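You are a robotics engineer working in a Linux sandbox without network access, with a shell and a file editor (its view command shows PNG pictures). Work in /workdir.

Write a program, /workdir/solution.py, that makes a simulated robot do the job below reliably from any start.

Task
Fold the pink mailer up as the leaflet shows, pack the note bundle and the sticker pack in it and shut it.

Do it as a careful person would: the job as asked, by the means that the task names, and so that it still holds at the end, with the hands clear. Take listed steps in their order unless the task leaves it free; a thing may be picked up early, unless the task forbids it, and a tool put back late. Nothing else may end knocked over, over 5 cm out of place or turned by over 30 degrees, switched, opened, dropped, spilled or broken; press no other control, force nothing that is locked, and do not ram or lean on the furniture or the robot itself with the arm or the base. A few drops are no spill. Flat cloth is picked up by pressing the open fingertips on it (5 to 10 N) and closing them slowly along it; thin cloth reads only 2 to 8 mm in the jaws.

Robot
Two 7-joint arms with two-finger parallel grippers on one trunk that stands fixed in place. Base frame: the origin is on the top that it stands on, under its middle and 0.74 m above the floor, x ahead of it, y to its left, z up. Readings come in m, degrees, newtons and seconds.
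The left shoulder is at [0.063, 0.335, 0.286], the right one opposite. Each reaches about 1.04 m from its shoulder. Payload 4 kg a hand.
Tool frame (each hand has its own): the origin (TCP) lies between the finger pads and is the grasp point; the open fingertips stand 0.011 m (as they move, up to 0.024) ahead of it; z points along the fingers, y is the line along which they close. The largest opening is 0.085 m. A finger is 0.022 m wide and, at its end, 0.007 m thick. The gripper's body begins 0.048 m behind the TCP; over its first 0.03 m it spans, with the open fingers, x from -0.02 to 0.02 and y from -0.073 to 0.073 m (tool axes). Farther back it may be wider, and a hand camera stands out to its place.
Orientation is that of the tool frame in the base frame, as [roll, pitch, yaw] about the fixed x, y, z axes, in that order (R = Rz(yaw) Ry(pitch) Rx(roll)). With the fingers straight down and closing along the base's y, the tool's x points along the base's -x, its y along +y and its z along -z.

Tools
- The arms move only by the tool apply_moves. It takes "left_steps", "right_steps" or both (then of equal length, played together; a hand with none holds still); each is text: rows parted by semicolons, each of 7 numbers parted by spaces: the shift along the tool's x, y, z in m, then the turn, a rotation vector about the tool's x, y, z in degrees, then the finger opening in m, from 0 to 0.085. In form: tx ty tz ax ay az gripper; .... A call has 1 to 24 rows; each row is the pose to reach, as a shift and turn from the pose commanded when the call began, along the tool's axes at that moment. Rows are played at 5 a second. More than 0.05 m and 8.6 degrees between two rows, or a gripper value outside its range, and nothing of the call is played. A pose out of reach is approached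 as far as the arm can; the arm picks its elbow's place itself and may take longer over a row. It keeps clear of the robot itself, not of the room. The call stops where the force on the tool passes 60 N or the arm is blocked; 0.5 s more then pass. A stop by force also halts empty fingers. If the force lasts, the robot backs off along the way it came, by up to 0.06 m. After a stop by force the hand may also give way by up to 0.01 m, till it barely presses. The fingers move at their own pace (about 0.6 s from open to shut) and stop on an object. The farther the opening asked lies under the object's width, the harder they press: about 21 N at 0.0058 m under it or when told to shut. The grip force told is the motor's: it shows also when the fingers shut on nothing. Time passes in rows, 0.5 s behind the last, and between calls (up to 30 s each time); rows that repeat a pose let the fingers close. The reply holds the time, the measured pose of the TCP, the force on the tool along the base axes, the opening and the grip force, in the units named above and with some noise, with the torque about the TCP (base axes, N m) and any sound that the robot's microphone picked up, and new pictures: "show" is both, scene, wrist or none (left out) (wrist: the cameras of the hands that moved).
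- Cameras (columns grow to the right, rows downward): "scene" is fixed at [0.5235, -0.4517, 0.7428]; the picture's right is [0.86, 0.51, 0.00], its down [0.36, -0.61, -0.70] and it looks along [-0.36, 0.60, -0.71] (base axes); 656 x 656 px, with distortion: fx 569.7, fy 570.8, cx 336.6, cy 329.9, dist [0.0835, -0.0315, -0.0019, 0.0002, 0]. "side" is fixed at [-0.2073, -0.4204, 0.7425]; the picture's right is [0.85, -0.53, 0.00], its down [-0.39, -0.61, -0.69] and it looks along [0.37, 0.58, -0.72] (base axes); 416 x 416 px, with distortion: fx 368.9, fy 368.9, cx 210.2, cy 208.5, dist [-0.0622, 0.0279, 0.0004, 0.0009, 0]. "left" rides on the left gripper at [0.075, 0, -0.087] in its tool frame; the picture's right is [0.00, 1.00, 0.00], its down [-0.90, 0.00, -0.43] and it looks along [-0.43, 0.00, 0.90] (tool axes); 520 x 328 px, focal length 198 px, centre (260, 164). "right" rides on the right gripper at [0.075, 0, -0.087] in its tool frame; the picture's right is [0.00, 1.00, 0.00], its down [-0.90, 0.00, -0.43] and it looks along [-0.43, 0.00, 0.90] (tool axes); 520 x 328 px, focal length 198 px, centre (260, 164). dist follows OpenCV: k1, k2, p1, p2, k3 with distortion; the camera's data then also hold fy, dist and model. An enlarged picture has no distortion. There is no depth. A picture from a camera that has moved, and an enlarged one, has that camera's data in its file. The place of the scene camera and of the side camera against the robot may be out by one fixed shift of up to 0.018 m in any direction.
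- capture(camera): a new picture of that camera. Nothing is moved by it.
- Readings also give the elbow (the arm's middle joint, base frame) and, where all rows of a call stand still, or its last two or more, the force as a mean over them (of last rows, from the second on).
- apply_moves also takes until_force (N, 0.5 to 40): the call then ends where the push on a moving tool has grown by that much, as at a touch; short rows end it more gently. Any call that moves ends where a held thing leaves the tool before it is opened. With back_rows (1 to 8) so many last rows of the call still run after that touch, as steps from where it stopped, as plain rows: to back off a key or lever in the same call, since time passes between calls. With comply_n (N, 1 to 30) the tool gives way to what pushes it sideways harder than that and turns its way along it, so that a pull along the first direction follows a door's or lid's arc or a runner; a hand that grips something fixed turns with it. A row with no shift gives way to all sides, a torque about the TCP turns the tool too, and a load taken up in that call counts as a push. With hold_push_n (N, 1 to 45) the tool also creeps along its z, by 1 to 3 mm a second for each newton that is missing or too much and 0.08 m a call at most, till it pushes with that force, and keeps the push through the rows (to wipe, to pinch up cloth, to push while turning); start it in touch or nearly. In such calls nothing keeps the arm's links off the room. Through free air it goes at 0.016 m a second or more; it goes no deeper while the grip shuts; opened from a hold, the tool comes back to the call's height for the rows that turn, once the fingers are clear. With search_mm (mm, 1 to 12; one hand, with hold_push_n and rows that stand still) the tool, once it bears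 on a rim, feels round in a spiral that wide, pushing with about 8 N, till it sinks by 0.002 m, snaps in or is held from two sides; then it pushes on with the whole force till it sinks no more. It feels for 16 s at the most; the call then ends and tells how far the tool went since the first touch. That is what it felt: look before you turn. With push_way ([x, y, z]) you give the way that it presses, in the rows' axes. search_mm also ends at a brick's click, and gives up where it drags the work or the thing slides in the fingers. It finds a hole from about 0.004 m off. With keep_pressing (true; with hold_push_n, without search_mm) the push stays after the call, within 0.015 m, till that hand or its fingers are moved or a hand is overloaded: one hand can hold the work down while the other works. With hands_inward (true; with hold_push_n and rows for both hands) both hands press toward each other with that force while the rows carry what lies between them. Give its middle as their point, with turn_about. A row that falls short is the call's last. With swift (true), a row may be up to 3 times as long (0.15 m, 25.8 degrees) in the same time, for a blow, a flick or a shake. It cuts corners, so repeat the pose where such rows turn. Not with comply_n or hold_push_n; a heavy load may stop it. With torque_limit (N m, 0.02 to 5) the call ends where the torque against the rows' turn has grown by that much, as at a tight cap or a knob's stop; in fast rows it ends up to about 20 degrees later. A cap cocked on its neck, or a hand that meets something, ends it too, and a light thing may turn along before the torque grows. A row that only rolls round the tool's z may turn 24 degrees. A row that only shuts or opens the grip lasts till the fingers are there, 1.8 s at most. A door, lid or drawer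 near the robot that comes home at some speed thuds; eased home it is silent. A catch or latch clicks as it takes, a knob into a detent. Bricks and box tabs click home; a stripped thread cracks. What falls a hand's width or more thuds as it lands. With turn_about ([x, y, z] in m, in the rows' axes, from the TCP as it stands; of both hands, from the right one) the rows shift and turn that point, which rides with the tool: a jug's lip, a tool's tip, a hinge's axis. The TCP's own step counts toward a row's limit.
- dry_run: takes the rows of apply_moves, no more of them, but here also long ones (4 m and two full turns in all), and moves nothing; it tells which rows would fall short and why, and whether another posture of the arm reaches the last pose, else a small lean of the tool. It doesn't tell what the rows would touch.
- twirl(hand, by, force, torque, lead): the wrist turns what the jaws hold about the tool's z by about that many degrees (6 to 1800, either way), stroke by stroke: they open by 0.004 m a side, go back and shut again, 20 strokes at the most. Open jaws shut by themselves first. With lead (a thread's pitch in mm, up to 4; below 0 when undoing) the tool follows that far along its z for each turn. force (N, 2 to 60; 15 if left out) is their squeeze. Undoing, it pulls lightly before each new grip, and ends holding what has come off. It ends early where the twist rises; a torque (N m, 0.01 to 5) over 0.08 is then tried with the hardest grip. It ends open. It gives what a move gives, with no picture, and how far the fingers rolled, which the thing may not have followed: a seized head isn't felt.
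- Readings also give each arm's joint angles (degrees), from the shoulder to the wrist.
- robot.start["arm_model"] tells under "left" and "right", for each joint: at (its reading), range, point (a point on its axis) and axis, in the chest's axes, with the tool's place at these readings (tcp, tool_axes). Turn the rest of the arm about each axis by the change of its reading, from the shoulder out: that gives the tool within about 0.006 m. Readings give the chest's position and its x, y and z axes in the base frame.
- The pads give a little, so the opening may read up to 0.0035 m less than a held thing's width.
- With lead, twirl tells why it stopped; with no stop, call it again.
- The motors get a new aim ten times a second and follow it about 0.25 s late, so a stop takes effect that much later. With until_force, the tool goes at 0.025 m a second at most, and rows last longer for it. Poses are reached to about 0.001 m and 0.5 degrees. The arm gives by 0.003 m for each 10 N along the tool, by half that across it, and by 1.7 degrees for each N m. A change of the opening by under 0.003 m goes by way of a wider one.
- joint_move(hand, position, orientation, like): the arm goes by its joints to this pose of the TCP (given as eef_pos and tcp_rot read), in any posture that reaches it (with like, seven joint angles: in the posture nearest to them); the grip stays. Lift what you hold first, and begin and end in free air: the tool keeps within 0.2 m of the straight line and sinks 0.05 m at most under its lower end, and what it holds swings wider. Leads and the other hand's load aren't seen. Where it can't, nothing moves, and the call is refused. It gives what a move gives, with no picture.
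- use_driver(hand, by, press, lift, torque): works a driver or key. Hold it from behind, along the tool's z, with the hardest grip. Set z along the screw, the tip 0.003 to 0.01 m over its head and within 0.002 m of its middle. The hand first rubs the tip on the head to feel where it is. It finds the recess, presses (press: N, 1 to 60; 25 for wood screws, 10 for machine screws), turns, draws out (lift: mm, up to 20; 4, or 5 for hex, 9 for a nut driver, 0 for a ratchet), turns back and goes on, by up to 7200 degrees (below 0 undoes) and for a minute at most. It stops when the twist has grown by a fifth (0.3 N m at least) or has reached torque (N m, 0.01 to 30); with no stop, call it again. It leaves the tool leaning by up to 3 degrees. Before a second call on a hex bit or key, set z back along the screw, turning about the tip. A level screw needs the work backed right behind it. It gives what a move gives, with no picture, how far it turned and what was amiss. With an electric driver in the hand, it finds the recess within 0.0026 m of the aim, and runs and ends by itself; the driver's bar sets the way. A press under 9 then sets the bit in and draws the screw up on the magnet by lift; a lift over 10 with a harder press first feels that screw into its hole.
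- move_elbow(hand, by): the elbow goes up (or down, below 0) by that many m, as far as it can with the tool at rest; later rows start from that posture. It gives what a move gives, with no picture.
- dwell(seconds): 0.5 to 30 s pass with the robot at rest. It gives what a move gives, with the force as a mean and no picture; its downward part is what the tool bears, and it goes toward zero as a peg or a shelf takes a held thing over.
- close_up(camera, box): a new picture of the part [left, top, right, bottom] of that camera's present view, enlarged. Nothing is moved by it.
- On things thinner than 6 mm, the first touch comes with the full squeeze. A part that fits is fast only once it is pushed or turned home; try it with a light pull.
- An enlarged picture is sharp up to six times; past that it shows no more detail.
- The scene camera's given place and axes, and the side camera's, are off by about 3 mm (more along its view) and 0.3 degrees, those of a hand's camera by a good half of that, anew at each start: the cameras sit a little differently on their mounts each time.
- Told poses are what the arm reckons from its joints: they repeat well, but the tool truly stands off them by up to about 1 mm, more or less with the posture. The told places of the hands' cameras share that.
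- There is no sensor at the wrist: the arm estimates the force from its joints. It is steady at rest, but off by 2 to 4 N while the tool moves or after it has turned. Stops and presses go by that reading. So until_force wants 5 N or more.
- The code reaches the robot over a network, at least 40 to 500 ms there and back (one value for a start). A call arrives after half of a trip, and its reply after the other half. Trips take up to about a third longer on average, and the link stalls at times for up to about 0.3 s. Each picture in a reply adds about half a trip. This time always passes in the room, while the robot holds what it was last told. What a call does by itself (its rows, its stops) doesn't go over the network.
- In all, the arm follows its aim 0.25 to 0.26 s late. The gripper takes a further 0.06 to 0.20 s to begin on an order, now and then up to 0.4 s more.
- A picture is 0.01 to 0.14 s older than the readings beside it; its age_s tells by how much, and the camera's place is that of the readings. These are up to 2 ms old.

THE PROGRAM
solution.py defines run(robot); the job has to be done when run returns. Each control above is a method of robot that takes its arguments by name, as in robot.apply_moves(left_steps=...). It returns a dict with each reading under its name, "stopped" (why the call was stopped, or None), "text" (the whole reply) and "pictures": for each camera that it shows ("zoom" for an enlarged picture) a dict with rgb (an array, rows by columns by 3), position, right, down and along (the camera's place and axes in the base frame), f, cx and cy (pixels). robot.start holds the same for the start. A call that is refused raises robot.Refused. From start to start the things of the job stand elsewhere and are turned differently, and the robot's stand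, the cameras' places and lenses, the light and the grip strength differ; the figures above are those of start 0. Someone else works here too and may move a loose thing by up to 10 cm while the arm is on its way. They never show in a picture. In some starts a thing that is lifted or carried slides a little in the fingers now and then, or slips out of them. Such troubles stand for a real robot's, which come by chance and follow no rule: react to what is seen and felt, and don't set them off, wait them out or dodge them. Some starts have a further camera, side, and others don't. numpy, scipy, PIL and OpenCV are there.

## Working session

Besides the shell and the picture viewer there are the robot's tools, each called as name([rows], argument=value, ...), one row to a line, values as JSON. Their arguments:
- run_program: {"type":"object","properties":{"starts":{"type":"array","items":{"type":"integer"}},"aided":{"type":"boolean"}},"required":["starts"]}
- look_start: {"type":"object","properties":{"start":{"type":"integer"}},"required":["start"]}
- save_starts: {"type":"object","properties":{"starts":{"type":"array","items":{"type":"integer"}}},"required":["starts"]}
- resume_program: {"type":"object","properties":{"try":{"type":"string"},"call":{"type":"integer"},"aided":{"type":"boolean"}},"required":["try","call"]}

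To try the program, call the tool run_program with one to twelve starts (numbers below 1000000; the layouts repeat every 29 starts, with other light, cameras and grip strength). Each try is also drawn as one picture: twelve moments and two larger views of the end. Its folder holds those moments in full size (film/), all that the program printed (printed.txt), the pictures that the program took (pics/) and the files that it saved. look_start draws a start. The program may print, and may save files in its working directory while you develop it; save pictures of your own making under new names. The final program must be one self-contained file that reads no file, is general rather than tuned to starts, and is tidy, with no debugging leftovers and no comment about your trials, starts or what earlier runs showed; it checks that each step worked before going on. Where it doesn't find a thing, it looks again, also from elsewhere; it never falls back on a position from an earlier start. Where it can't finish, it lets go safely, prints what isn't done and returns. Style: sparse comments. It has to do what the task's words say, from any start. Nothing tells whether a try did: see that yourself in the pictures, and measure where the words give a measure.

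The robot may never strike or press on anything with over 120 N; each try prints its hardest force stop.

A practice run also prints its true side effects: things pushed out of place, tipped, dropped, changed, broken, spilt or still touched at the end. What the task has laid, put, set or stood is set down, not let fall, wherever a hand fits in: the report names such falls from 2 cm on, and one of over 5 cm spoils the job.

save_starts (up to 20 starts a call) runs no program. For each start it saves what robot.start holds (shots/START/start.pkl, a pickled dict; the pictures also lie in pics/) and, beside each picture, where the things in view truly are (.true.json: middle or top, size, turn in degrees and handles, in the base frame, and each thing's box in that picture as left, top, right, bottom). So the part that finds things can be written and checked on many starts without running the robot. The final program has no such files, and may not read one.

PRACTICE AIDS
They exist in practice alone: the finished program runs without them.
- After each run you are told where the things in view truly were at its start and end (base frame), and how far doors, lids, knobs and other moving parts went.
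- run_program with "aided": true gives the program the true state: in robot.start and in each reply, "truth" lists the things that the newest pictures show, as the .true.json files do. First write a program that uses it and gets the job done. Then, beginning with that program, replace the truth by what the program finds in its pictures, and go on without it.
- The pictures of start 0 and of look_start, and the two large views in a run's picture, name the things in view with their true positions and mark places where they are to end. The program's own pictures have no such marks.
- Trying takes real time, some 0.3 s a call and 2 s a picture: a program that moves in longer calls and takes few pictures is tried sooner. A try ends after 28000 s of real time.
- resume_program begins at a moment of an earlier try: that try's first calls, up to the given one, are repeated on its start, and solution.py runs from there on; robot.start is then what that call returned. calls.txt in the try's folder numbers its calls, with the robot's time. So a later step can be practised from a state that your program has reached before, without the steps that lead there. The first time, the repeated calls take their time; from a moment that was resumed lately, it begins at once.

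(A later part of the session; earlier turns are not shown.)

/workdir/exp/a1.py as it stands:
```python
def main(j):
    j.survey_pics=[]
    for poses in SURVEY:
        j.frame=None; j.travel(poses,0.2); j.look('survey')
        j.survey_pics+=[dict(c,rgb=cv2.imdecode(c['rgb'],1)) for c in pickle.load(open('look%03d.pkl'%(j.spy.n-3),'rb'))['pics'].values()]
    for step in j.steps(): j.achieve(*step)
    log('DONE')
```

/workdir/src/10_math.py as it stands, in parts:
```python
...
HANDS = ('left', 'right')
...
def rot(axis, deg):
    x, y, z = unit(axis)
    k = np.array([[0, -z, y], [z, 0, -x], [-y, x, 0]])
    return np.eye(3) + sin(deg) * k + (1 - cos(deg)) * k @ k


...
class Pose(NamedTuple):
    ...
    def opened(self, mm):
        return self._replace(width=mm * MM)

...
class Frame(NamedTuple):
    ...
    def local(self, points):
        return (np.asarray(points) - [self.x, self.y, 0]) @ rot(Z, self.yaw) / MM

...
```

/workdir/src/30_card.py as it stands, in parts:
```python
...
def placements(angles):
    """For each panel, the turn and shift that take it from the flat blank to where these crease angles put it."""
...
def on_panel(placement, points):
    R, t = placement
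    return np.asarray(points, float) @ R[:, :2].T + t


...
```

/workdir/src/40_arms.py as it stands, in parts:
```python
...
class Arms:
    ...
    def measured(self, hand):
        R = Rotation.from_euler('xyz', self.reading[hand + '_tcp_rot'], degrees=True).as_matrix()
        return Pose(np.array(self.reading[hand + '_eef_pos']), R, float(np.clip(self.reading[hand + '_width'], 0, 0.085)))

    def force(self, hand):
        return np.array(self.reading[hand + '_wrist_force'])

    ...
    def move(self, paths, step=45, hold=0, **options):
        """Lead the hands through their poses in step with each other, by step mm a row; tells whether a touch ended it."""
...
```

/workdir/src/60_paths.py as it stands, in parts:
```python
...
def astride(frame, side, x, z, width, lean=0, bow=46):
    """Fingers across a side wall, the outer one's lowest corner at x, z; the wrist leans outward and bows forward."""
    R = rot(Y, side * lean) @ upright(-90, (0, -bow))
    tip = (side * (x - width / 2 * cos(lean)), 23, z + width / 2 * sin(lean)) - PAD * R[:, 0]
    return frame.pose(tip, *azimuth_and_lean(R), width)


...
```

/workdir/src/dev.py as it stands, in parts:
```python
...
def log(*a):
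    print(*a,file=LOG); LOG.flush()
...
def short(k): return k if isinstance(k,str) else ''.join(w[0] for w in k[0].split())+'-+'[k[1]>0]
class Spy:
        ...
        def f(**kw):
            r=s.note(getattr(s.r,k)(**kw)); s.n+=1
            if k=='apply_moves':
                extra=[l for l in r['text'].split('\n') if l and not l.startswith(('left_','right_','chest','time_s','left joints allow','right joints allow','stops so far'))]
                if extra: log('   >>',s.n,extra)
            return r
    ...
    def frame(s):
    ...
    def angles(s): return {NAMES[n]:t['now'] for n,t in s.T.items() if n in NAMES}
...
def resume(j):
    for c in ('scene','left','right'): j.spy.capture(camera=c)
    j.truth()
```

```bash
cd /workdir && cat mk.sh tmp/lg.sh tmp/last.sh tmp/ed.py && ./mk.sh exp/a1.py && wc solution.py
```

```text
#!/bin/bash
cd /workdir; cat src/[0-8]*.py src/dev.py "$@" > solution.py
#!/bin/bash
# lg.sh runprefix [grep pattern]
for R in /workdir/runs/$1*; do echo "## $(basename $R)"; cat $R/log.txt | sed -E 's/ w0.0//g; s/ w85.[0-9]//g; s/ z1 t0//; s/\[ +/[/g; s/  +/ /g; /LOOK/s/ l\[.*\] \(/ (/; s/; the commanded pose is now the measured one//' | grep -E "${2:-.}" | cut -c1-${W:-230}; done
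#!/bin/bash
# log of the newest run and a montage of its pictures
cd /workdir; R=$(ls -d runs/* | tail -1); echo $R; cat $R/log.txt 2>/dev/null | sed -E 's/ w0.0//g; s/ z1 t0//; s/\[ +/[/g; s/  +/ /g' | cut -c1-${W:-330}
F=$(ls $R/pics/*.png | grep -v /000_ | tail -${3:-12}); [ -n "$F" ] && python3 tmp/mont.py tmp/m.png ${1:-4} ${2:-400} $F
def sub(p,*pairs):
    s=open(p).read()
    for a,b in zip(pairs[::2],pairs[1::2]):
        assert s.count(a)==1,(p,a,s.count(a)); s=s.replace(a,b)
    open(p,'w').write(s)
def cut(p,a,b,new):
    s=open(p).read(); i=s.index(a); j=s.index(b,i) if b else len(s); open(p,'w').write(s[:i]+new+s[j:])
 1236  6927 59051 solution.py
```

run_program(starts=[58,51,30], aided=true)

```text
start 58: the program ran to its end; ended at 672 s after 305 calls; force stops 0; side effects: none; picture: runs/050_start58/film.png
truly, at the start (base frame, m): pink mailer middle [0.162, 0.111, 0.001], turned 115.0 degrees; note bundle middle [0.01, -0.187, 0.009], turned 61.0 degrees; pink mailer inside top [0.159, 0.109, 0.002], turned 115.0 degrees; sticker pack middle [0.242, 0.372, 0.009], turned 120.0 degrees; pink mailer left front ear middle [0.284, 0.049, 0.001], turned to -0.0 degrees (shut 90.0, open 0.0); pink mailer left wall top middle [0.225, -0.02, 0.001], turned to 0.0 degrees (shut 90.0, open 0.0); pink mailer left inner wall middle [0.238, -0.048, 0.001], turned to 0.0 degrees (shut 90.0, open 0.0); pink mailer left outer wall middle [0.211, 0.008, 0.001], turned to -0.0 degrees (shut 90.0, open 0.0); pink mailer front wall middle [0.238, 0.147, 0.001], turned to 0.0 degrees (shut 90.0, open 0.0); pink mailer left back ear middle [0.134, -0.022, 0.001], turned to 0.0 degrees (shut 90.0, open 0.0); pink mailer right front ear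 middle [0.191, 0.244, 0.001], turned to -0.0 degrees (shut 90.0, open 0.0); pink mailer back wall middle [0.086, 0.075, 0.001], turned to -0.0 degrees (shut 90.0, open 0.0)
truly, at the end (base frame, m): pink mailer middle [0.218, 0.004, 0.001], turned 90.0 degrees; note bundle middle [0.01, -0.187, 0.009], turned 61.0 degrees; pink mailer inside top [0.214, 0.004, 0.002], turned 90.0 degrees; sticker pack middle [0.22, 0.401, 0.009], turned 120.0 degrees; pink mailer right inner wall middle [0.218, 0.097, 0.057], turned to 72.6 degrees (shut 90.0, open 0.0); pink mailer right wall top middle [0.219, 0.125, 0.048], turned to 41.7 degrees (shut 90.0, open 0.0); pink mailer right lid wing middle [0.126, 0.103, 0.106], turned to 0.2 degrees (shut 90.0, open 0.0); pink mailer left lid wing middle [0.125, -0.095, 0.106], turned to 0.2 degrees (shut 90.0, open 0.0); pink mailer right front ear middle [0.251, 0.088, 0.029], turned to 87.5 degrees (shut 90.0, open 0.0); pink mailer left front ear middle [0.252, -0.088, 0.029], turned to 71.1 degrees (shut 90.0, open 0.0); pink mailer right outer wall middle [0.219, 0.107, 0.024], turned to 51.6 degrees (shut 90.0, open 0.0); pink mailer right back ear middle [0.183, 0.088, 0.031], turned to 88.9 degrees (shut 90.0, open 0.0); pink mailer left back ear middle [0.182, -0.081, 0.031], turned to 86.8 degrees (shut 90.0, open 0.0); pink mailer left inner wall middle [0.217, -0.172, 0.003], turned to 0.9 degrees (shut 90.0, open 0.0); pink mailer left wall top middle [0.217, -0.142, 0.002], turned to 0.9 degrees (shut 90.0, open 0.0); pink mailer left outer wall middle [0.217, -0.111, 0.001], turned to 0.7 degrees (shut 90.0, open 0.0)
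truly, parts that move: pink mailer left front ear turns from 90 (shut) to 0 (open) degrees: -0 at the start, -17 to 155.6 on the way, 71.1 at the end; pink mailer left wall top turns from 90 (shut) to 0 (open) degrees: 0 at the start, 0 to 1.7 on the way, 0.9 at the end; pink mailer left inner wall turns from 90 (shut) to 0 (open) degrees: 0 at the start, 0 to 1.2 on the way, 0.9 at the end; pink mailer left outer wall turns from 90 (shut) to 0 (open) degrees: -0 at the start, -0 to 9.1 on the way, 0.7 at the end; pink mailer front wall turns from 90 (shut) to 0 (open) degrees: 0 at the start, 0 to 145.3 on the way, 86.6 at the end; pink mailer left back ear turns from 90 (shut) to 0 (open) degrees: 0 at the start, -22.8 to 155.3 on the way, 86.8 at the end; pink mailer right front ear turns from 90 (shut) to 0 (open) degrees: -0 at the start, -17 to 154.6 on the way, 87.5 at the end; pink mailer back wall turns from 90 (shut) to 0 (open) degrees: -0 at the start, -0 to 147.2 on the way, 91.4 at the end

start 51: the program ran to its end; ended at 664 s after 303 calls; force stops 0; side effects: none; picture: runs/050_start51/film.png
truly, at the start (base frame, m): pink mailer middle [0.207, -0.016, 0.001], turned 104.0 degrees; note bundle middle [0.267, -0.304, 0.009], turned 13.0 degrees; pink mailer inside top [0.203, -0.017, 0.002], turned 104.0 degrees; sticker pack middle [0.04, 0.203, 0.009], turned -133.0 degrees; pink mailer front wall middle [0.288, 0.004, 0.001], turned to 0.0 degrees (shut 90.0, open 0.0); pink mailer right front ear middle [0.261, 0.109, 0.001], turned to -0.0 degrees (shut 90.0, open 0.0); pink mailer left front ear middle [0.313, -0.101, 0.001], turned to -0.0 degrees (shut 90.0, open 0.0); slotted wall middle [0.222, -0.545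, 0.044], turned 90.0 degrees; pink mailer left inner wall middle [0.249, -0.187, 0.001], turned to 0.0 degrees (shut 90.0, open 0.0); pink mailer left wall top middle [0.242, -0.157, 0.001], turned to 0.0 degrees (shut 90.0, open 0.0)
truly, at the end (base frame, m): pink mailer middle [0.197, -0.004, 0.001], turned 87.0 degrees; note bundle middle [0.207, 0.029, 0.011], turned -2.0 degrees; pink mailer inside top [0.194, -0.004, 0.002], turned 87.0 degrees; sticker pack middle [0.204, -0.039, 0.011], turned -2.0 degrees; pink mailer right wall top middle [0.202, 0.08, 0.058], turned to 95.4 degrees (shut 90.0, open 0.0); pink mailer left wall top middle [0.193, -0.088, 0.058], turned to 93.1 degrees (shut 90.0, open 0.0); pink mailer left front ear middle [0.226, -0.089, 0.029], turned to 89.5 degrees (shut 90.0, open 0.0); pink mailer right front ear middle [0.234, 0.078, 0.029], turned to 89.5 degrees (shut 90.0, open 0.0); pink mailer right lid wing middle [0.197, 0.074, 0.036], turned to 88.0 degrees (shut 90.0, open 0.0); pink mailer left lid wing middle [0.189, -0.082, 0.036], turned to 87.9 degrees (shut 90.0, open 0.0); pink mailer right outer wall middle [0.202, 0.082, 0.03], turned to 89.5 degrees (shut 90.0, open 0.0); pink mailer left outer wall middle [0.193, -0.09, 0.03], turned to 89.5 degrees (shut 90.0, open 0.0); pink mailer right inner wall middle [0.202, 0.077, 0.03], turned to 84.8 degrees (shut 90.0, open 0.0); pink mailer left inner wall middle [0.193, -0.085, 0.03], turned to 87.1 degrees (shut 90.0, open 0.0); pink mailer right back ear middle [0.168, 0.081, 0.03], turned to 89.5 degrees (shut 90.0, open 0.0); pink mailer left back ear middle [0.159, -0.086, 0.03], turned to 89.5 degrees (shut 90.0, open 0.0)
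truly, parts that move: pink mailer front wall turns from 90 (shut) to 0 (open) degrees: 0 at the start, 0 to 147.7 on the way, 87.3 at the end; pink mailer right front ear turns from 90 (shut) to 0 (open) degrees: -0 at the start, -24.2 to 154.9 on the way, 89.5 at the end; pink mailer left front ear turns from 90 (shut) to 0 (open) degrees: -0 at the start, -24.2 to 154.8 on the way, 89.5 at the end; pink mailer left inner wall turns from 90 (shut) to 0 (open) degrees: 0 at the start, 0 to 135.3 on the way, 87.1 at the end; pink mailer left wall top turns from 90 (shut) to 0 (open) degrees: 0 at the start, -1.1 to 95.4 on the way, 93.1 at the end; pink mailer left outer wall turns from 90 (shut) to 0 (open) degrees: -0 at the start, -0.2 to 90.6 on the way, 89.5 at the end; pink mailer right inner wall turns from 90 (shut) to 0 (open) degrees: 0 at the start, 0 to 129.1 on the way, 84.8 at the end; pink mailer right wall top turns from 90 (shut) to 0 (open) degrees: 0 at the start, -0.4 to 96.2 on the way, 95.4 at the end

start 30: the program ran to its end; ended at 584 s after 264 calls; force stops 1, the hardest at 60 N; side effects: none; picture: runs/050_start30/film.png
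truly, at the start (base frame, m): pink mailer middle [0.19, -0.013, 0.001], turned 107.0 degrees; note bundle middle [0.194, -0.315, 0.009], turned -5.0 degrees; pink mailer inside top [0.186, -0.014, 0.002], turned 107.0 degrees; sticker pack middle [0.049, 0.224, 0.009], turned 14.0 degrees; pink mailer front wall middle [0.27, 0.011, 0.001], turned to 0.0 degrees (shut 90.0, open 0.0); pink mailer right front ear middle [0.238, 0.115, 0.001], turned to -0.0 degrees (shut 90.0, open 0.0); pink mailer left front ear middle [0.3, -0.092, 0.001], turned to -0.0 degrees (shut 90.0, open 0.0); pink mailer left inner wall middle [0.24, -0.181, 0.001], turned to 0.0 degrees (shut 90.0, open 0.0); pink mailer left wall top middle [0.231, -0.152, 0.001], turned to 0.0 degrees (shut 90.0, open 0.0); pink mailer right outer wall middle [0.157, 0.097, 0.001], turned to -0.0 degrees (shut 90.0, open 0.0); pink mailer left outer wall middle [0.223, -0.122, 0.001], turned to -0.0 degrees (shut 90.0, open 0.0); pink mailer right wall top middle [0.148, 0.126, 0.001], turned to 0.0 degrees (shut 90.0, open 0.0); pink mailer right inner wall middle [0.139, 0.155, 0.001], turned to 0.0 degrees (shut 90.0, open 0.0); slotted wall middle [0.222, -0.545, 0.044], turned 90.0 degrees
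truly, at the end (base frame, m): pink mailer middle [0.211, -0.005, 0.001], turned 97.0 degrees; note bundle middle [0.216, 0.034, 0.011], turned 8.0 degrees; pink mailer inside top [0.207, -0.005, 0.002], turned 97.0 degrees; sticker pack middle [0.222, -0.036, 0.011], turned -173.0 degrees; pink mailer left wall top middle [0.221, -0.088, 0.058], turned to 95.0 degrees (shut 90.0, open 0.0); pink mailer right wall top middle [0.202, 0.079, 0.058], turned to 95.5 degrees (shut 90.0, open 0.0); pink mailer left front ear middle [0.254, -0.084, 0.029], turned to 89.5 degrees (shut 90.0, open 0.0); pink mailer left lid wing middle [0.22, -0.082, 0.036], turned to 88.3 degrees (shut 90.0, open 0.0); pink mailer right front ear middle [0.234, 0.082, 0.029], turned to 89.5 degrees (shut 90.0, open 0.0); pink mailer left outer wall middle [0.222, -0.09, 0.03], turned to 89.5 degrees (shut 90.0, open 0.0); pink mailer left inner wall middle [0.221, -0.085, 0.03], turned to 84.8 degrees (shut 90.0, open 0.0); pink mailer right lid wing middle [0.202, 0.073, 0.036], turned to 88.1 degrees (shut 90.0, open 0.0); pink mailer right outer wall middle [0.201, 0.081, 0.03], turned to 89.6 degrees (shut 90.0, open 0.0); pink mailer right inner wall middle [0.202, 0.076, 0.03], turned to 84.5 degrees (shut 90.0, open 0.0); pink mailer left back ear middle [0.19, -0.091, 0.028], turned to 89.5 degrees (shut 90.0, open 0.0); pink mailer lid middle [0.21, -0.005, 0.057], turned to 91.7 degrees (shut 90.0, open 0.0)
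truly, parts that move: pink mailer front wall turns from 90 (shut) to 0 (open) degrees: 0 at the start, 0 to 146.2 on the way, 87.2 at the end; pink mailer right front ear turns from 90 (shut) to 0 (open) degrees: -0 at the start, -20 to 155.3 on the way, 89.5 at the end; pink mailer left front ear turns from 90 (shut) to 0 (open) degrees: -0 at the start, -20 to 155.7 on the way, 89.5 at the end; pink mailer left inner wall turns from 90 (shut) to 0 (open) degrees: 0 at the start, 0 to 134.4 on the way, 84.8 at the end; pink mailer left wall top turns from 90 (shut) to 0 (open) degrees: 0 at the start, -0.1 to 96.6 on the way, 95 at the end; pink mailer right outer wall turns from 90 (shut) to 0 (open) degrees: -0 at the start, -0.2 to 90.5 on the way, 89.6 at the end; pink mailer left outer wall turns from 90 (shut) to 0 (open) degrees: -0 at the start, -0.2 to 90.6 on the way, 89.5 at the end; pink mailer right wall top turns from 90 (shut) to 0 (open) degrees: 0 at the start, -0.5 to 96.3 on the way, 95.5 at the end
```

```bash
cd /workdir && W=220 tmp/lg.sh 050 '==|While|Stuck|DONE|Trace|LOOK|>>' | cut -c1-220
```

```text
## 050_start30
4 LOOK survey t6 (190 -13 106.7) 
8 LOOK survey t11 (190 -13 106.7) 
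== clear the note bundle out of the way
== clear the sticker pack out of the way
12 LOOK arrive t20 l[279 -230 240] F[-5 3 0] r[247 61 64] F[-2 1 1] w80.3 (189 -13 106.6) 
 >> 17 ["stopped in row 6 (right hand): the force on the tool changed by as much as was asked; the commanded pose now lies on the row's line, as far along as the tool got"]
23 LOOK inspect t42 l[130 -133 210] F[-3 3 1] r[-158 -47 210] F[0 0 -2] w83.2 (190 -13 106.7) 
== raise the front wall
== turn the blank
28 LOOK arrive t53 (190 -13 106.6) 
41 LOOK inspect t95 (189 -14 106.6) front=87 fe-=-8 fe+=-8
== raise the back wall
== bring the mailer within reach
45 LOOK arrive t103 (189 -14 106.6) front=87 fe-=-8 fe+=-8
54 LOOK inspect t126 (195 70 -14.7) front=87 fe+=-8
58 LOOK arrive t130 (195 70 -14.7) front=87 fe-=-8 fe+=-8
 >> 62 ['stopped in row 8 (right hand): the force on the tool passed its limit at 60 N (the readings are from after the stop)']
While trying to raise the back wall: a move was stopped: stopped in row 8 (right hand): the force on the tool passed its limit at 60 N (the readings are from after the stop).
68 LOOK inspect t148 (195 66 -15.0) front=81 fe+=-8
== bring the mailer within reach
72 LOOK arrive t152 (195 66 -15.0) front=81 fe-=-8 fe+=-8
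89 LOOK inspect t210 (194 65 -15.0) back=82 front=81 be-=-10 lid=-25 be+=-10 fe+=-8 flap=17
== fold in the left ears
== bring the mailer within reach
94 LOOK arrive t223 (194 65 -15.1) back=82 front=81 be-=-10 fe-=-8 lid=-25 be+=-10 fe+=-8
102 LOOK inspect t240 (226 1 89.6) be-=-10 fe-=-8 be+=-10 fe+=-8
106 LOOK arrive t246 (226 1 89.6) back=78 front=87 fe-=-8 lid=-25 be+=-10 fe+=-8
119 LOOK inspect t278 (226 1 89.6) fe-=70 be+=-10 fe+=-8
== fold in the right ears
== bring the mailer within reach
123 LOOK arrive t283 (226 1 89.6) back=77 front=75 fe-=70 fe+=-8
136 LOOK inspect t315 (226 1 89.6) fe-=70 fe+=70
== lock the right side wall
== bring the mailer within reach
140 LOOK arrive t318 (226 1 89.6) back=77 front=76 fe-=70 fe+=70
151 LOOK roll_side t344 (225 1 90.3) back=82 front=86 fe-=70 lid=-25 i+=27
 >> 159 ['heard: click, click']
165 LOOK inspect t381 (223 1 89.5) fe-=70 lid=-25 flap=17
== lock the left side wall
== bring the mailer within reach
169 LOOK arrive t384 (223 1 89.6) back=91 front=86 fe-=70
180 LOOK roll_side t410 (223 3 88.9) back=91 front=87 i-=26 lid=-25
 >> 186 ['heard: click, click']
192 LOOK inspect t440 (223 2 89.0) flap=17
== pack the note bundle
== bring the mailer within reach
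196 LOOK arrive t446 (223 2 89.2) back=91
207 LOOK inspect t470 (223 2 89.0) flap=17
== pack the sticker pack
== bring the mailer within reach
211 LOOK arrive t475 l[319 -103 239] F[0 -1 1] r[-268 -73 68] F[1 2 -2] w80.3 (223 2 89.1) back=91 front=87 lid=-25
222 LOOK inspect t498 (223 2 89.0) flap=17
== lower the lid with its wings inside
== bring the mailer within reach
226 LOOK arrive t501 l[107 92 168] F[1 -1 1] w64.4 r[-108 92 167] F[2 2 -1] w64.4 (223 2 89.0) lid=-25 flap=17
 >> 228 ['stopped in row 7 (left hand): the held thing left the tool']
243 LOOK inspect t541 (211 -3 97.0) w-=88 lid=71 w+=88 flap=8
== tuck in the flap
247 LOOK arrive t546 (211 -3 97.0) back=91 front=87 w-=88 lid=71 w+=88 flap=8
256 LOOK tuck_flap t566 l[91 1 57] F[5 3 36] r[-25 -37 135] F[3 0 -2] w69.8 (211 -4 97.1) back=89 front=87 w-=88 lid=52 w+=89 flap=62
264 LOOK inspect t582 (211 -5 97.0) w-=88 lid=92 w+=88
DONE
## 050_start51
4 LOOK survey t6 (207 -16 103.9) 
8 LOOK survey t10 (207 -16 103.9) 
== clear the note bundle out of the way
== clear the sticker pack out of the way
13 LOOK arrive t29 l[296 -201 241] F[4 8 7] r[248 118 65] F[0 1 2] w80.4 (207 -16 104.0) 
25 LOOK inspect t54 (207 -16 103.9) 
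== raise the front wall
== turn the blank
30 LOOK arrive t64 (207 -16 104.0) 
43 LOOK inspect t104 (207 -16 103.9) front=88 fe-=-10 fe+=-10
== raise the back wall
== bring the mailer within reach
47 LOOK arrive t111 (207 -16 103.9) front=88 fe-=-10 fe+=-10
56 LOOK inspect t132 (194 69 -14.6) front=88 fe+=-10
60 LOOK arrive t136 (194 69 -14.6) front=88 fe-=-10 fe+=-10
77 LOOK inspect t194 (194 68 -15.1) back=81 front=80 be-=-6 lid=-23 be+=-6 fe+=-10 flap=18
== fold in the left ears
== bring the mailer within reach
82 LOOK arrive t205 (194 68 -15.1) back=81 front=80 be-=-6 fe-=-10 lid=-23 be+=-6 fe+=-10
90 LOOK inspect t222 (225 0 90.0) be-=-6 fe-=-10 be+=-6 fe+=-10
94 LOOK arrive t227 (225 0 90.0) back=76 front=88 fe-=-10 be+=-6 fe+=-10
107 LOOK inspect t258 (225 -0 90.0) fe-=70 be+=-6 fe+=-10
== fold in the right ears
== bring the mailer within reach
111 LOOK arrive t263 (225 -0 90.0) back=76 front=76 fe-=70 fe+=-10
124 LOOK inspect t294 (225 -0 89.8) fe-=70 fe+=70
== lock the right side wall
== bring the mailer within reach
128 LOOK arrive t297 (225 -0 89.8) back=76 front=76 fe-=70 fe+=70
139 LOOK roll_side t323 (225 -2 90.6) back=81 front=88 fe-=70 lid=-23 i+=27
 >> 153 ['heard: click, click']
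159 LOOK inspect t373 (222 -2 89.5) fe-=70 flap=18
== lock the left side wall
== bring the mailer within reach
163 LOOK arrive t376 (222 -2 89.6) back=88 front=88 fe-=70
174 LOOK roll_side t402 (223 -1 89.1) back=89 front=87 i-=28 lid=-23
 >> 177 ['stopped in row 19 (right hand): the held thing left the tool']
 >> 191 ['heard: click, click']
197 LOOK inspect t460 (223 -2 89.0) flap=18
== pack the note bundle
== bring the mailer within reach
201 LOOK arrive t466 (223 -2 88.8) back=89 front=87
212 LOOK inspect t488 (223 -2 89.0) 
== pack the sticker pack
== bring the mailer within reach
216 LOOK arrive t494 l[323 -103 239] F[-1 -2 -1] w84.7 r[-396 -76 65] F[2 -1 0] w80.4 (223 -2 89.0) 
 >> 220 ['heard: thud', 'stopped in row 12 (right hand): the held thing left the tool']
While trying to pack the sticker pack: a move was stopped: stopped in row 12 (right hand): the held thing left the tool.
225 LOOK inspect t511 l[153 -54 210] F[1 -4 -2] w84.7 r[-147 -59 209] F[3 -1 0] w84.7 (223 -2 89.0) 
== bring the mailer within reach
229 LOOK arrive t517 l[-227 -41 66] F[2 1 -2] w80.0 r[-516 -60 260] F[0 -2 1] w84.7 (223 -2 88.8) back=89 front=87 lid=-23
240 LOOK inspect t538 l[153 -55 210] F[-5 -1 -2] r[-147 -59 211] F[0 -1 2] w84.7 (223 -2 89.0) flap=18
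== lower the lid with its wings inside
== bring the mailer within reach
244 LOOK arrive t542 l[107 92 167] F[-2 -2 -2] w64.4 r[-107 93 169] F[0 -2 2] w64.4 (223 -2 89.0) lid=-23 flap=18
260 LOOK inspect t580 l[152 -77 210] F[-2 0 -2] r[-147 -71 210] F[1 -1 2] w84.7 (206 -4 91.0) w-=88 w+=89 flap=9
== tuck in the flap
264 LOOK arrive t585 (206 -4 90.7) back=90 front=87 lid=89 w+=89 flap=9
273 LOOK tuck_flap t605 l[91 1 57] F[2 1 37] r[-24 -38 135] F[1 -2 2] w70.5 (207 -4 90.6) back=89 front=87 w-=88 lid=49 w+=89 flap=61
 >> 277 ['stopped in row 4 (right hand): the held thing left the tool']
282 LOOK inspect t622 (197 -3 87.0) w-=88 w+=88 flap=15
286 LOOK arrive t627 (197 -3 86.9) back=85 front=87 lid=86 w+=88 flap=15
295 LOOK tuck_flap t647 l[91 0 57] F[1 0 38] r[-24 -37 135] F[-1 -2 2] w70.5 (198 -4 87.1) back=85 front=87 w-=88 lid=58 w+=89 flap=59
303 LOOK inspect t662 (197 -4 87.0) w-=88 w+=88
DONE
## 050_start58
4 LOOK survey t6 (162 111 115.4) 
8 LOOK survey t10 (162 111 115.4) 
== clear the note bundle out of the way
== clear the sticker pack out of the way
12 LOOK arrive t23 l[323 -273 261] F[2 -2 2] r[191 -182 65] F[-3 0 -1] w81.4 (162 111 115.3) 
23 LOOK inspect t42 (162 111 115.4) 
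== raise the front wall
== turn the blank
29 LOOK arrive t54 (162 111 115.3) 
43 LOOK inspect t97 (162 111 115.0) front=86 fe-=-5 fe+=-5
== raise the back wall
== bring the mailer within reach
48 LOOK arrive t106 l[118 -241 240] F[2 -2 1] r[-30 -60 69] F[1 1 2] w36.4 (162 111 115.0) front=86 fe-=-5 fe+=-5
57 LOOK inspect t123 (196 70 -14.8) front=87 fe+=-5
61 LOOK arrive t127 (196 70 -14.9) front=87 fe-=-5 fe+=-5
78 LOOK inspect t184 (196 69 -15.3) back=82 front=82 be-=-10 lid=-25 be+=-10 fe+=-5 flap=18
== fold in the left ears
== bring the mailer within reach
83 LOOK arrive t196 (196 69 -15.4) back=82 front=82 be-=-10 fe-=-5 lid=-25 be+=-10 fe+=-5
91 LOOK inspect t212 (225 1 90.0) be-=-10 fe-=-5 be+=-10 fe+=-5
95 LOOK arrive t217 (225 1 90.0) back=77 front=87 fe-=-5 be+=-10 fe+=-5
108 LOOK inspect t247 (225 1 90.0) fe-=70 be+=-10 fe+=-5
== fold in the right ears
== bring the mailer within reach
112 LOOK arrive t252 (225 1 90.0) back=76 front=76 fe-=70 fe+=-5
125 LOOK inspect t281 (225 1 90.0) fe-=70 fe+=70
== lock the right side wall
== bring the mailer within reach
129 LOOK arrive t285 (225 1 90.0) back=76 front=75 fe-=70 fe+=70
140 LOOK roll_side t309 (226 -0 90.2) back=82 front=87 fe-=70 lid=-25 i+=27
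 >> 143 ['stopped in row 19 (left hand): the held thing left the tool']
167 LOOK inspect t378 (219 6 89.5) fe-=71 i+=73 o+=52 r+=41
== bring the mailer within reach
171 LOOK arrive t382 (219 6 89.6) back=83 front=87 fe-=71 i+=73 o+=52 r+=41
198 LOOK inspect t446 (216 8 89.5) fe-=71 i+=73 o+=52 r+=42
== bring the mailer within reach
202 LOOK arrive t451 (216 8 89.5) back=83 front=86 fe-=71 i+=73 o+=52 r+=42
229 LOOK inspect t514 (213 11 89.5) fe-=71 i+=72 o+=52 r+=42
== bring the mailer within reach
233 LOOK arrive t520 (213 11 89.5) back=83 front=86 fe-=71 lid=-24 i+=72 o+=52
241 LOOK inspect t534 (224 -0 89.8) fe-=71 i+=72 o+=51 r+=42
245 LOOK arrive t539 (224 -0 89.7) back=79 front=87 fe-=71 i+=72 o+=51 r+=42
 >> 249 ['stopped in row 19 (left hand): the held thing left the tool']
 >> 250 ['stopped in row 1 (left hand): the held thing left the tool']
274 LOOK inspect t604 (220 3 89.5) fe-=71 i+=73 o+=52 r+=42
== bring the mailer within reach
278 LOOK arrive t608 (220 3 89.5) back=83 front=87 fe-=71 i+=73 o+=52 r+=42
305 LOOK inspect t670 (218 4 89.7) fe-=71 i+=73 o+=52 r+=42
Traceback (most recent call last):
<run_path>.Stuck: could not lock the right side wall
```

View /workdir/runs/050_start30/film.png

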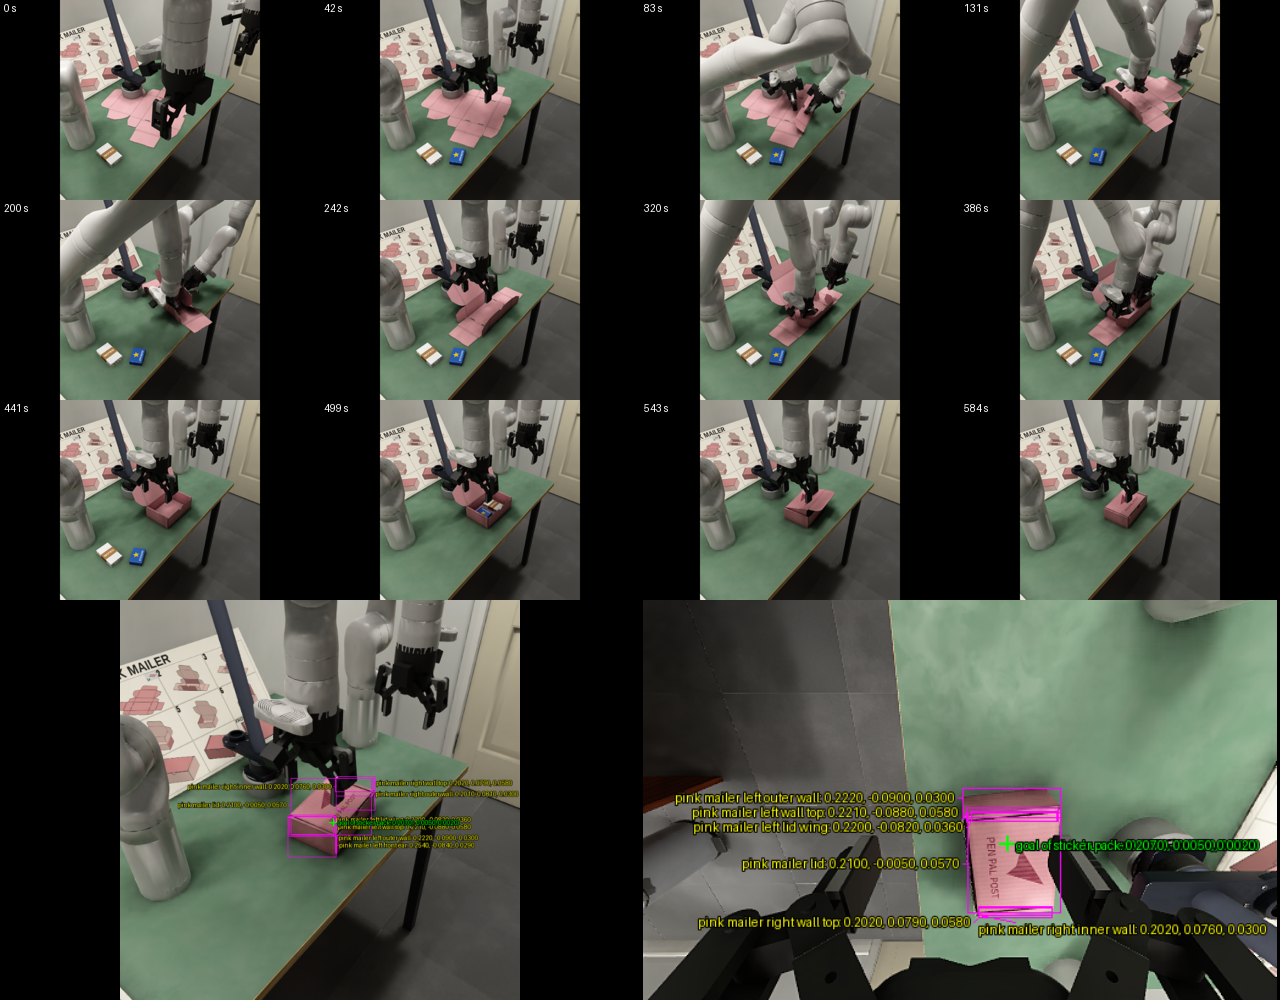

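```bash
cd /workdir; W=200 tmp/lg.sh 050_start58 '^(1[3-6][0-9]) ' | cut -c1-200 | head -24; W=200 tmp/lg.sh 050_start30 '^(1[45][0-9]|6[0-3]) ' ; W=200 tmp/lg.sh 050_start51 '^(1[345][0-9]|17[0-9]|18[0-9]|19[01]) ' | awk 'NR<9 || NR%2==0'
```

```text
## 050_start58
130 pinned t288 l[117 -22 70] F[2 0 0] r[-49 -2 3] F[-3 3 31] (225 1 90.0) back=76 front=75 fe-=70 fe+=70
134 squared t301 l[85 2 75] F[2 -1 0] r[-48 -2 3] F[-6 3 39] (226 1 90.2) back=82 front=87 fe-=70
136 lift t308 l[186 2 48] F[16 1 20] r[-48 -2 3] F[-6 2 38] (226 -0 90.2) back=82 front=87 fe-=70 i+=60
140 LOOK roll_side t309 (226 -0 90.2) back=82 front=87 fe-=70 lid=-25 i+=27
144 roll t326 l[81 31 24] F[1 0 3] w16.6 r[-48 -2 3] F[-4 2 38] (226 1 90.4) back=82 front=87 fe-=70 i+=130 r+=38
146 earhold t331 l[81 30 22] F[3 -1 1] w11.5 r[-87 15 46] F[1 0 8] (224 2 89.5) back=90 fe-=70 i+=129 r+=43
148 latch t336 l[81 28 14] F[4 0 33] w13.0 r[-86 14 46] F[2 -1 3] (224 2 89.3) back=91 fe-=70 r+=78
149 latch t339 l[81 28 14] F[5 0 31] w13.0 r[-86 14 46] F[2 -2 4] (224 2 89.3) back=91 fe-=70 r+=78
150 latch t341 l[81 28 14] F[5 1 31] w12.2 r[-86 14 46] F[2 -2 4] (224 2 89.3) back=91 fe-=70 r+=78
151 latch t344 l[81 28 14] F[5 -1 33] w12.2 r[-86 14 46] F[2 -2 4] (224 2 89.3) back=91 fe-=70 i+=97 r+=77
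152 latch t346 l[81 28 14] F[5 0 33] w12.2 r[-86 14 46] F[3 -1 4] (224 2 89.5) back=91 fe-=70 i+=97 r+=77
153 latch t348 l[81 28 14] F[4 0 31] w12.2 r[-86 14 46] F[2 -2 4] (224 2 89.5) back=91 fe-=70 i+=97 r+=77
154 latch t352 l[81 28 14] F[5 1 34] w12.2 r[-86 15 46] F[2 -2 4] (224 2 89.5) back=91 fe-=70 i+=98 r+=77
155 latch t355 l[81 28 14] F[5 2 32] w11.9 r[-86 15 46] F[2 -1 3] (224 2 89.5) back=91 fe-=70 i+=98 r+=77
156 latch t357 l[81 28 14] F[5 0 35] w11.9 r[-86 15 46] F[2 -1 4] (224 2 89.5) back=91 fe-=70 i+=98 r+=77
157 latch t360 l[81 28 14] F[5 1 34] w11.9 r[-86 15 46] F[3 0 4] (224 2 89.5) back=91 fe-=71 i+=98 r+=76
158 latch t363 l[81 28 14] F[6 1 33] w12.2 r[-86 14 46] F[3 0 4] (224 2 89.5) back=91 fe-=71 i+=99 r+=76
159 latch t365 l[81 28 14] F[6 1 34] w12.2 r[-86 14 46] F[2 0 4] (224 2 89.5) back=91 fe-=71 i+=99 r+=76
160 latch t368 l[81 28 14] F[5 1 32] w12.2 r[-86 14 46] F[2 0 4] (224 2 89.5) back=91 fe-=71 i+=100 r+=75
161 latch t371 l[81 28 14] F[6 1 33] w12.2 r[-86 14 46] F[1 0 5] (224 2 89.5) back=91 fe-=71 i+=100 r+=75
167 LOOK inspect t378 (219 6 89.5) fe-=71 i+=73 o+=52 r+=41
## 050_start30
60 pinned t135 l[0 291 13] F[-1 -4 0] r[-1 -27 5] F[3 -2 21] (195 70 -14.7) front=81 fe-=-8 fe+=-8
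140 LOOK arrive t318 (226 1 89.6) back=77 front=76 fe-=70 fe+=70
141 pinned t322 l[118 -22 69] F[-4 2 1] r[-47 -3 3] F[-3 2 27] (226 1 89.6) back=77 front=76 fe-=70 fe+=70
145 squared t336 l[85 2 76] F[-3 2 -1] r[-47 -3 3] F[-4 3 38] (226 2 89.6) back=83 front=86 fe-=70
147 lift t343 l[187 -1 48] F[10 4 20] r[-47 -4 3] F[-6 2 36] (225 1 90.4) back=82 front=86 fe-=70 i+=60
151 LOOK roll_side t344 (225 1 90.3) back=82 front=86 fe-=70 lid=-25 i+=27
154 roll t360 l[82 31 24] F[-11 2 3] w15.8 r[-47 -3 3] F[-3 1 37] (226 1 90.4) back=82 front=86 fe-=70 i+=129 r+=40
156 earhold t366 l[81 30 22] F[-9 2 1] w11.5 r[-84 15 46] F[-1 -2 7] (224 2 89.4) back=92 fe-=70 i+=129 r+=44
158 latch t370 l[81 29 15] F[-7 1 38] w12.2 r[-84 15 46] F[1 1 7] (224 2 89.4) back=91 fe-=70 i+=102 r+=74
159 latch t374 l[81 29 13] F[-8 2 34] w11.5 r[-84 15 46] F[1 -2 6] (225 2 90.0) back=91 fe-=70
## 050_start51
133 squared t314 l[86 3 75] F[2 6 5] r[-48 -2 3] F[-3 1 39] (226 -0 90.0) back=82 front=88 fe-=70
135 lift t321 l[187 -1 48] F[15 6 25] r[-48 -3 3] F[-3 0 37] (225 -2 90.6) back=81 front=88 fe-=70 i+=60
139 LOOK roll_side t323 (225 -2 90.6) back=81 front=88 fe-=70 lid=-23 i+=27
142 roll t338 l[81 30 24] F[1 6 7] w16.0 r[-48 -2 3] F[-3 1 36] (225 -1 90.7) back=81 front=88 fe-=70 i+=129 r+=40
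144 earhold t344 l[81 30 22] F[3 7 6] w11.2 r[-86 13 46] F[-1 -1 7] (222 -1 89.0) back=88 fe-=70 i+=128 r+=45
146 latch t348 l[81 29 14] F[6 8 42] w12.3 r[-86 13 46] F[0 -1 5] (222 -1 88.8) back=88 fe-=70 i+=98 r+=77
147 latch t350 l[81 29 14] F[7 8 39] w12.3 r[-86 13 46] F[0 -2 5] (222 -1 88.8) back=88 fe-=70 i+=101 r+=75
149 latch t355 l[81 29 14] F[4 7 40] w11.6 r[-85 13 46] F[1 -2 5] (223 -1 88.9) back=88 fe-=70 i+=104 r+=73
151 latch t361 l[82 29 14] F[6 9 40] w11.6 r[-84 14 46] F[-1 -3 6] (223 -2 89.4) back=88 fe-=70 i+=106 r+=73
153 latch t366 l[82 29 13] F[7 8 37] w11.6 r[-84 15 47] F[1 -3 6] (224 -2 89.7) back=88 fe-=70
170 lift t401 l[48 -2 3] F[10 8 37] r[-186 0 48] F[-14 2 25] (223 -1 89.1) back=89 front=87 i-=61
178 roll t420 l[48 -3 3] F[8 6 39] r[-80 30 24] F[6 -2 0] w16.0 (223 -2 89.1) back=89 front=87 i-=135 r-=32
182 latch t428 l[48 -3 3] F[7 6 38] r[-81 29 14] F[2 0 37] w11.6 (223 -2 89.2) back=89 front=87 i-=102 r-=74
184 latch t433 l[48 -3 3] F[8 5 38] r[-81 29 14] F[0 2 37] w12.0 (223 -2 89.2) back=89 front=87 i-=104 r-=73
186 latch t438 l[48 -3 3] F[9 6 37] r[-81 29 15] F[0 0 37] w12.0 (223 -2 89.0) back=89 front=87 i-=106 r-=72
188 latch t444 l[48 -2 3] F[8 6 38] r[-82 29 14] F[0 0 36] w11.6 (223 -2 88.8) back=89 front=87 i-=107 r-=72
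190 latch t450 l[48 -3 3] F[8 6 37] r[-82 29 15] F[-2 -1 36] w11.6 (223 -2 88.8) back=89 front=87 i-=107 r-=72
```

```bash
cd /workdir && cat >> src/dev.py <<'EOF'
def TAB(j,s=1,tag=''):
    a=j.spy.angles(); f=j.spy.frame(); h=HANDS[s<0]; m=j.arms.measured(h); t=on_panel(placements(a)['inner',s],(s*203.2,0))
    log(j.spy.n+N0,tag,f.local(m.tip).round(1),'w%.1f'%(m.width*1e3),(j.arms.force(h)@rot(Z,f.yaw)).round().astype(int),' '.join('%s=%.1f'%(short(k),a[k]) for k in ['front','back']+[(n,s) for n in ('front ear','back ear','outer','rim','inner')]),'tab %.1f %.2f'%(abs(t[0]),t[2]),'(%.1f %.1f %.1f)'%(f.x*1e3,f.y*1e3,f.yaw))
EOF
cat > exp/a8.py <<'EOF'
N0=146
def main(j):
    resume(j); a=j.arms; f=j.frame; s=1; h='left'
    a.aim['right']=a.aim['right'].opened(0)
    TAB(j)
    for z in (10,5,0,-5,-9,-12):
        a.move({h:astride(f,s,88.5,z,11)},step=5,hold=3); TAB(j,s,'z%d'%z)
    for x in (89.5,90.5,91.5,92.5,93.5,95):
        a.move({h:astride(f,s,x,-12,11)},step=5,hold=3); TAB(j,s,'x%.1f'%x)
        if a.clicks: return
    for w in (0,9,0,7):
        a.move({h:astride(f,s,83.5+w/2,-12,w)},step=5,hold=4); TAB(j,s,'w%.1f'%w)
        if a.clicks: return
EOF
./mk.sh exp/a8.py
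```

```text
(no output)
```

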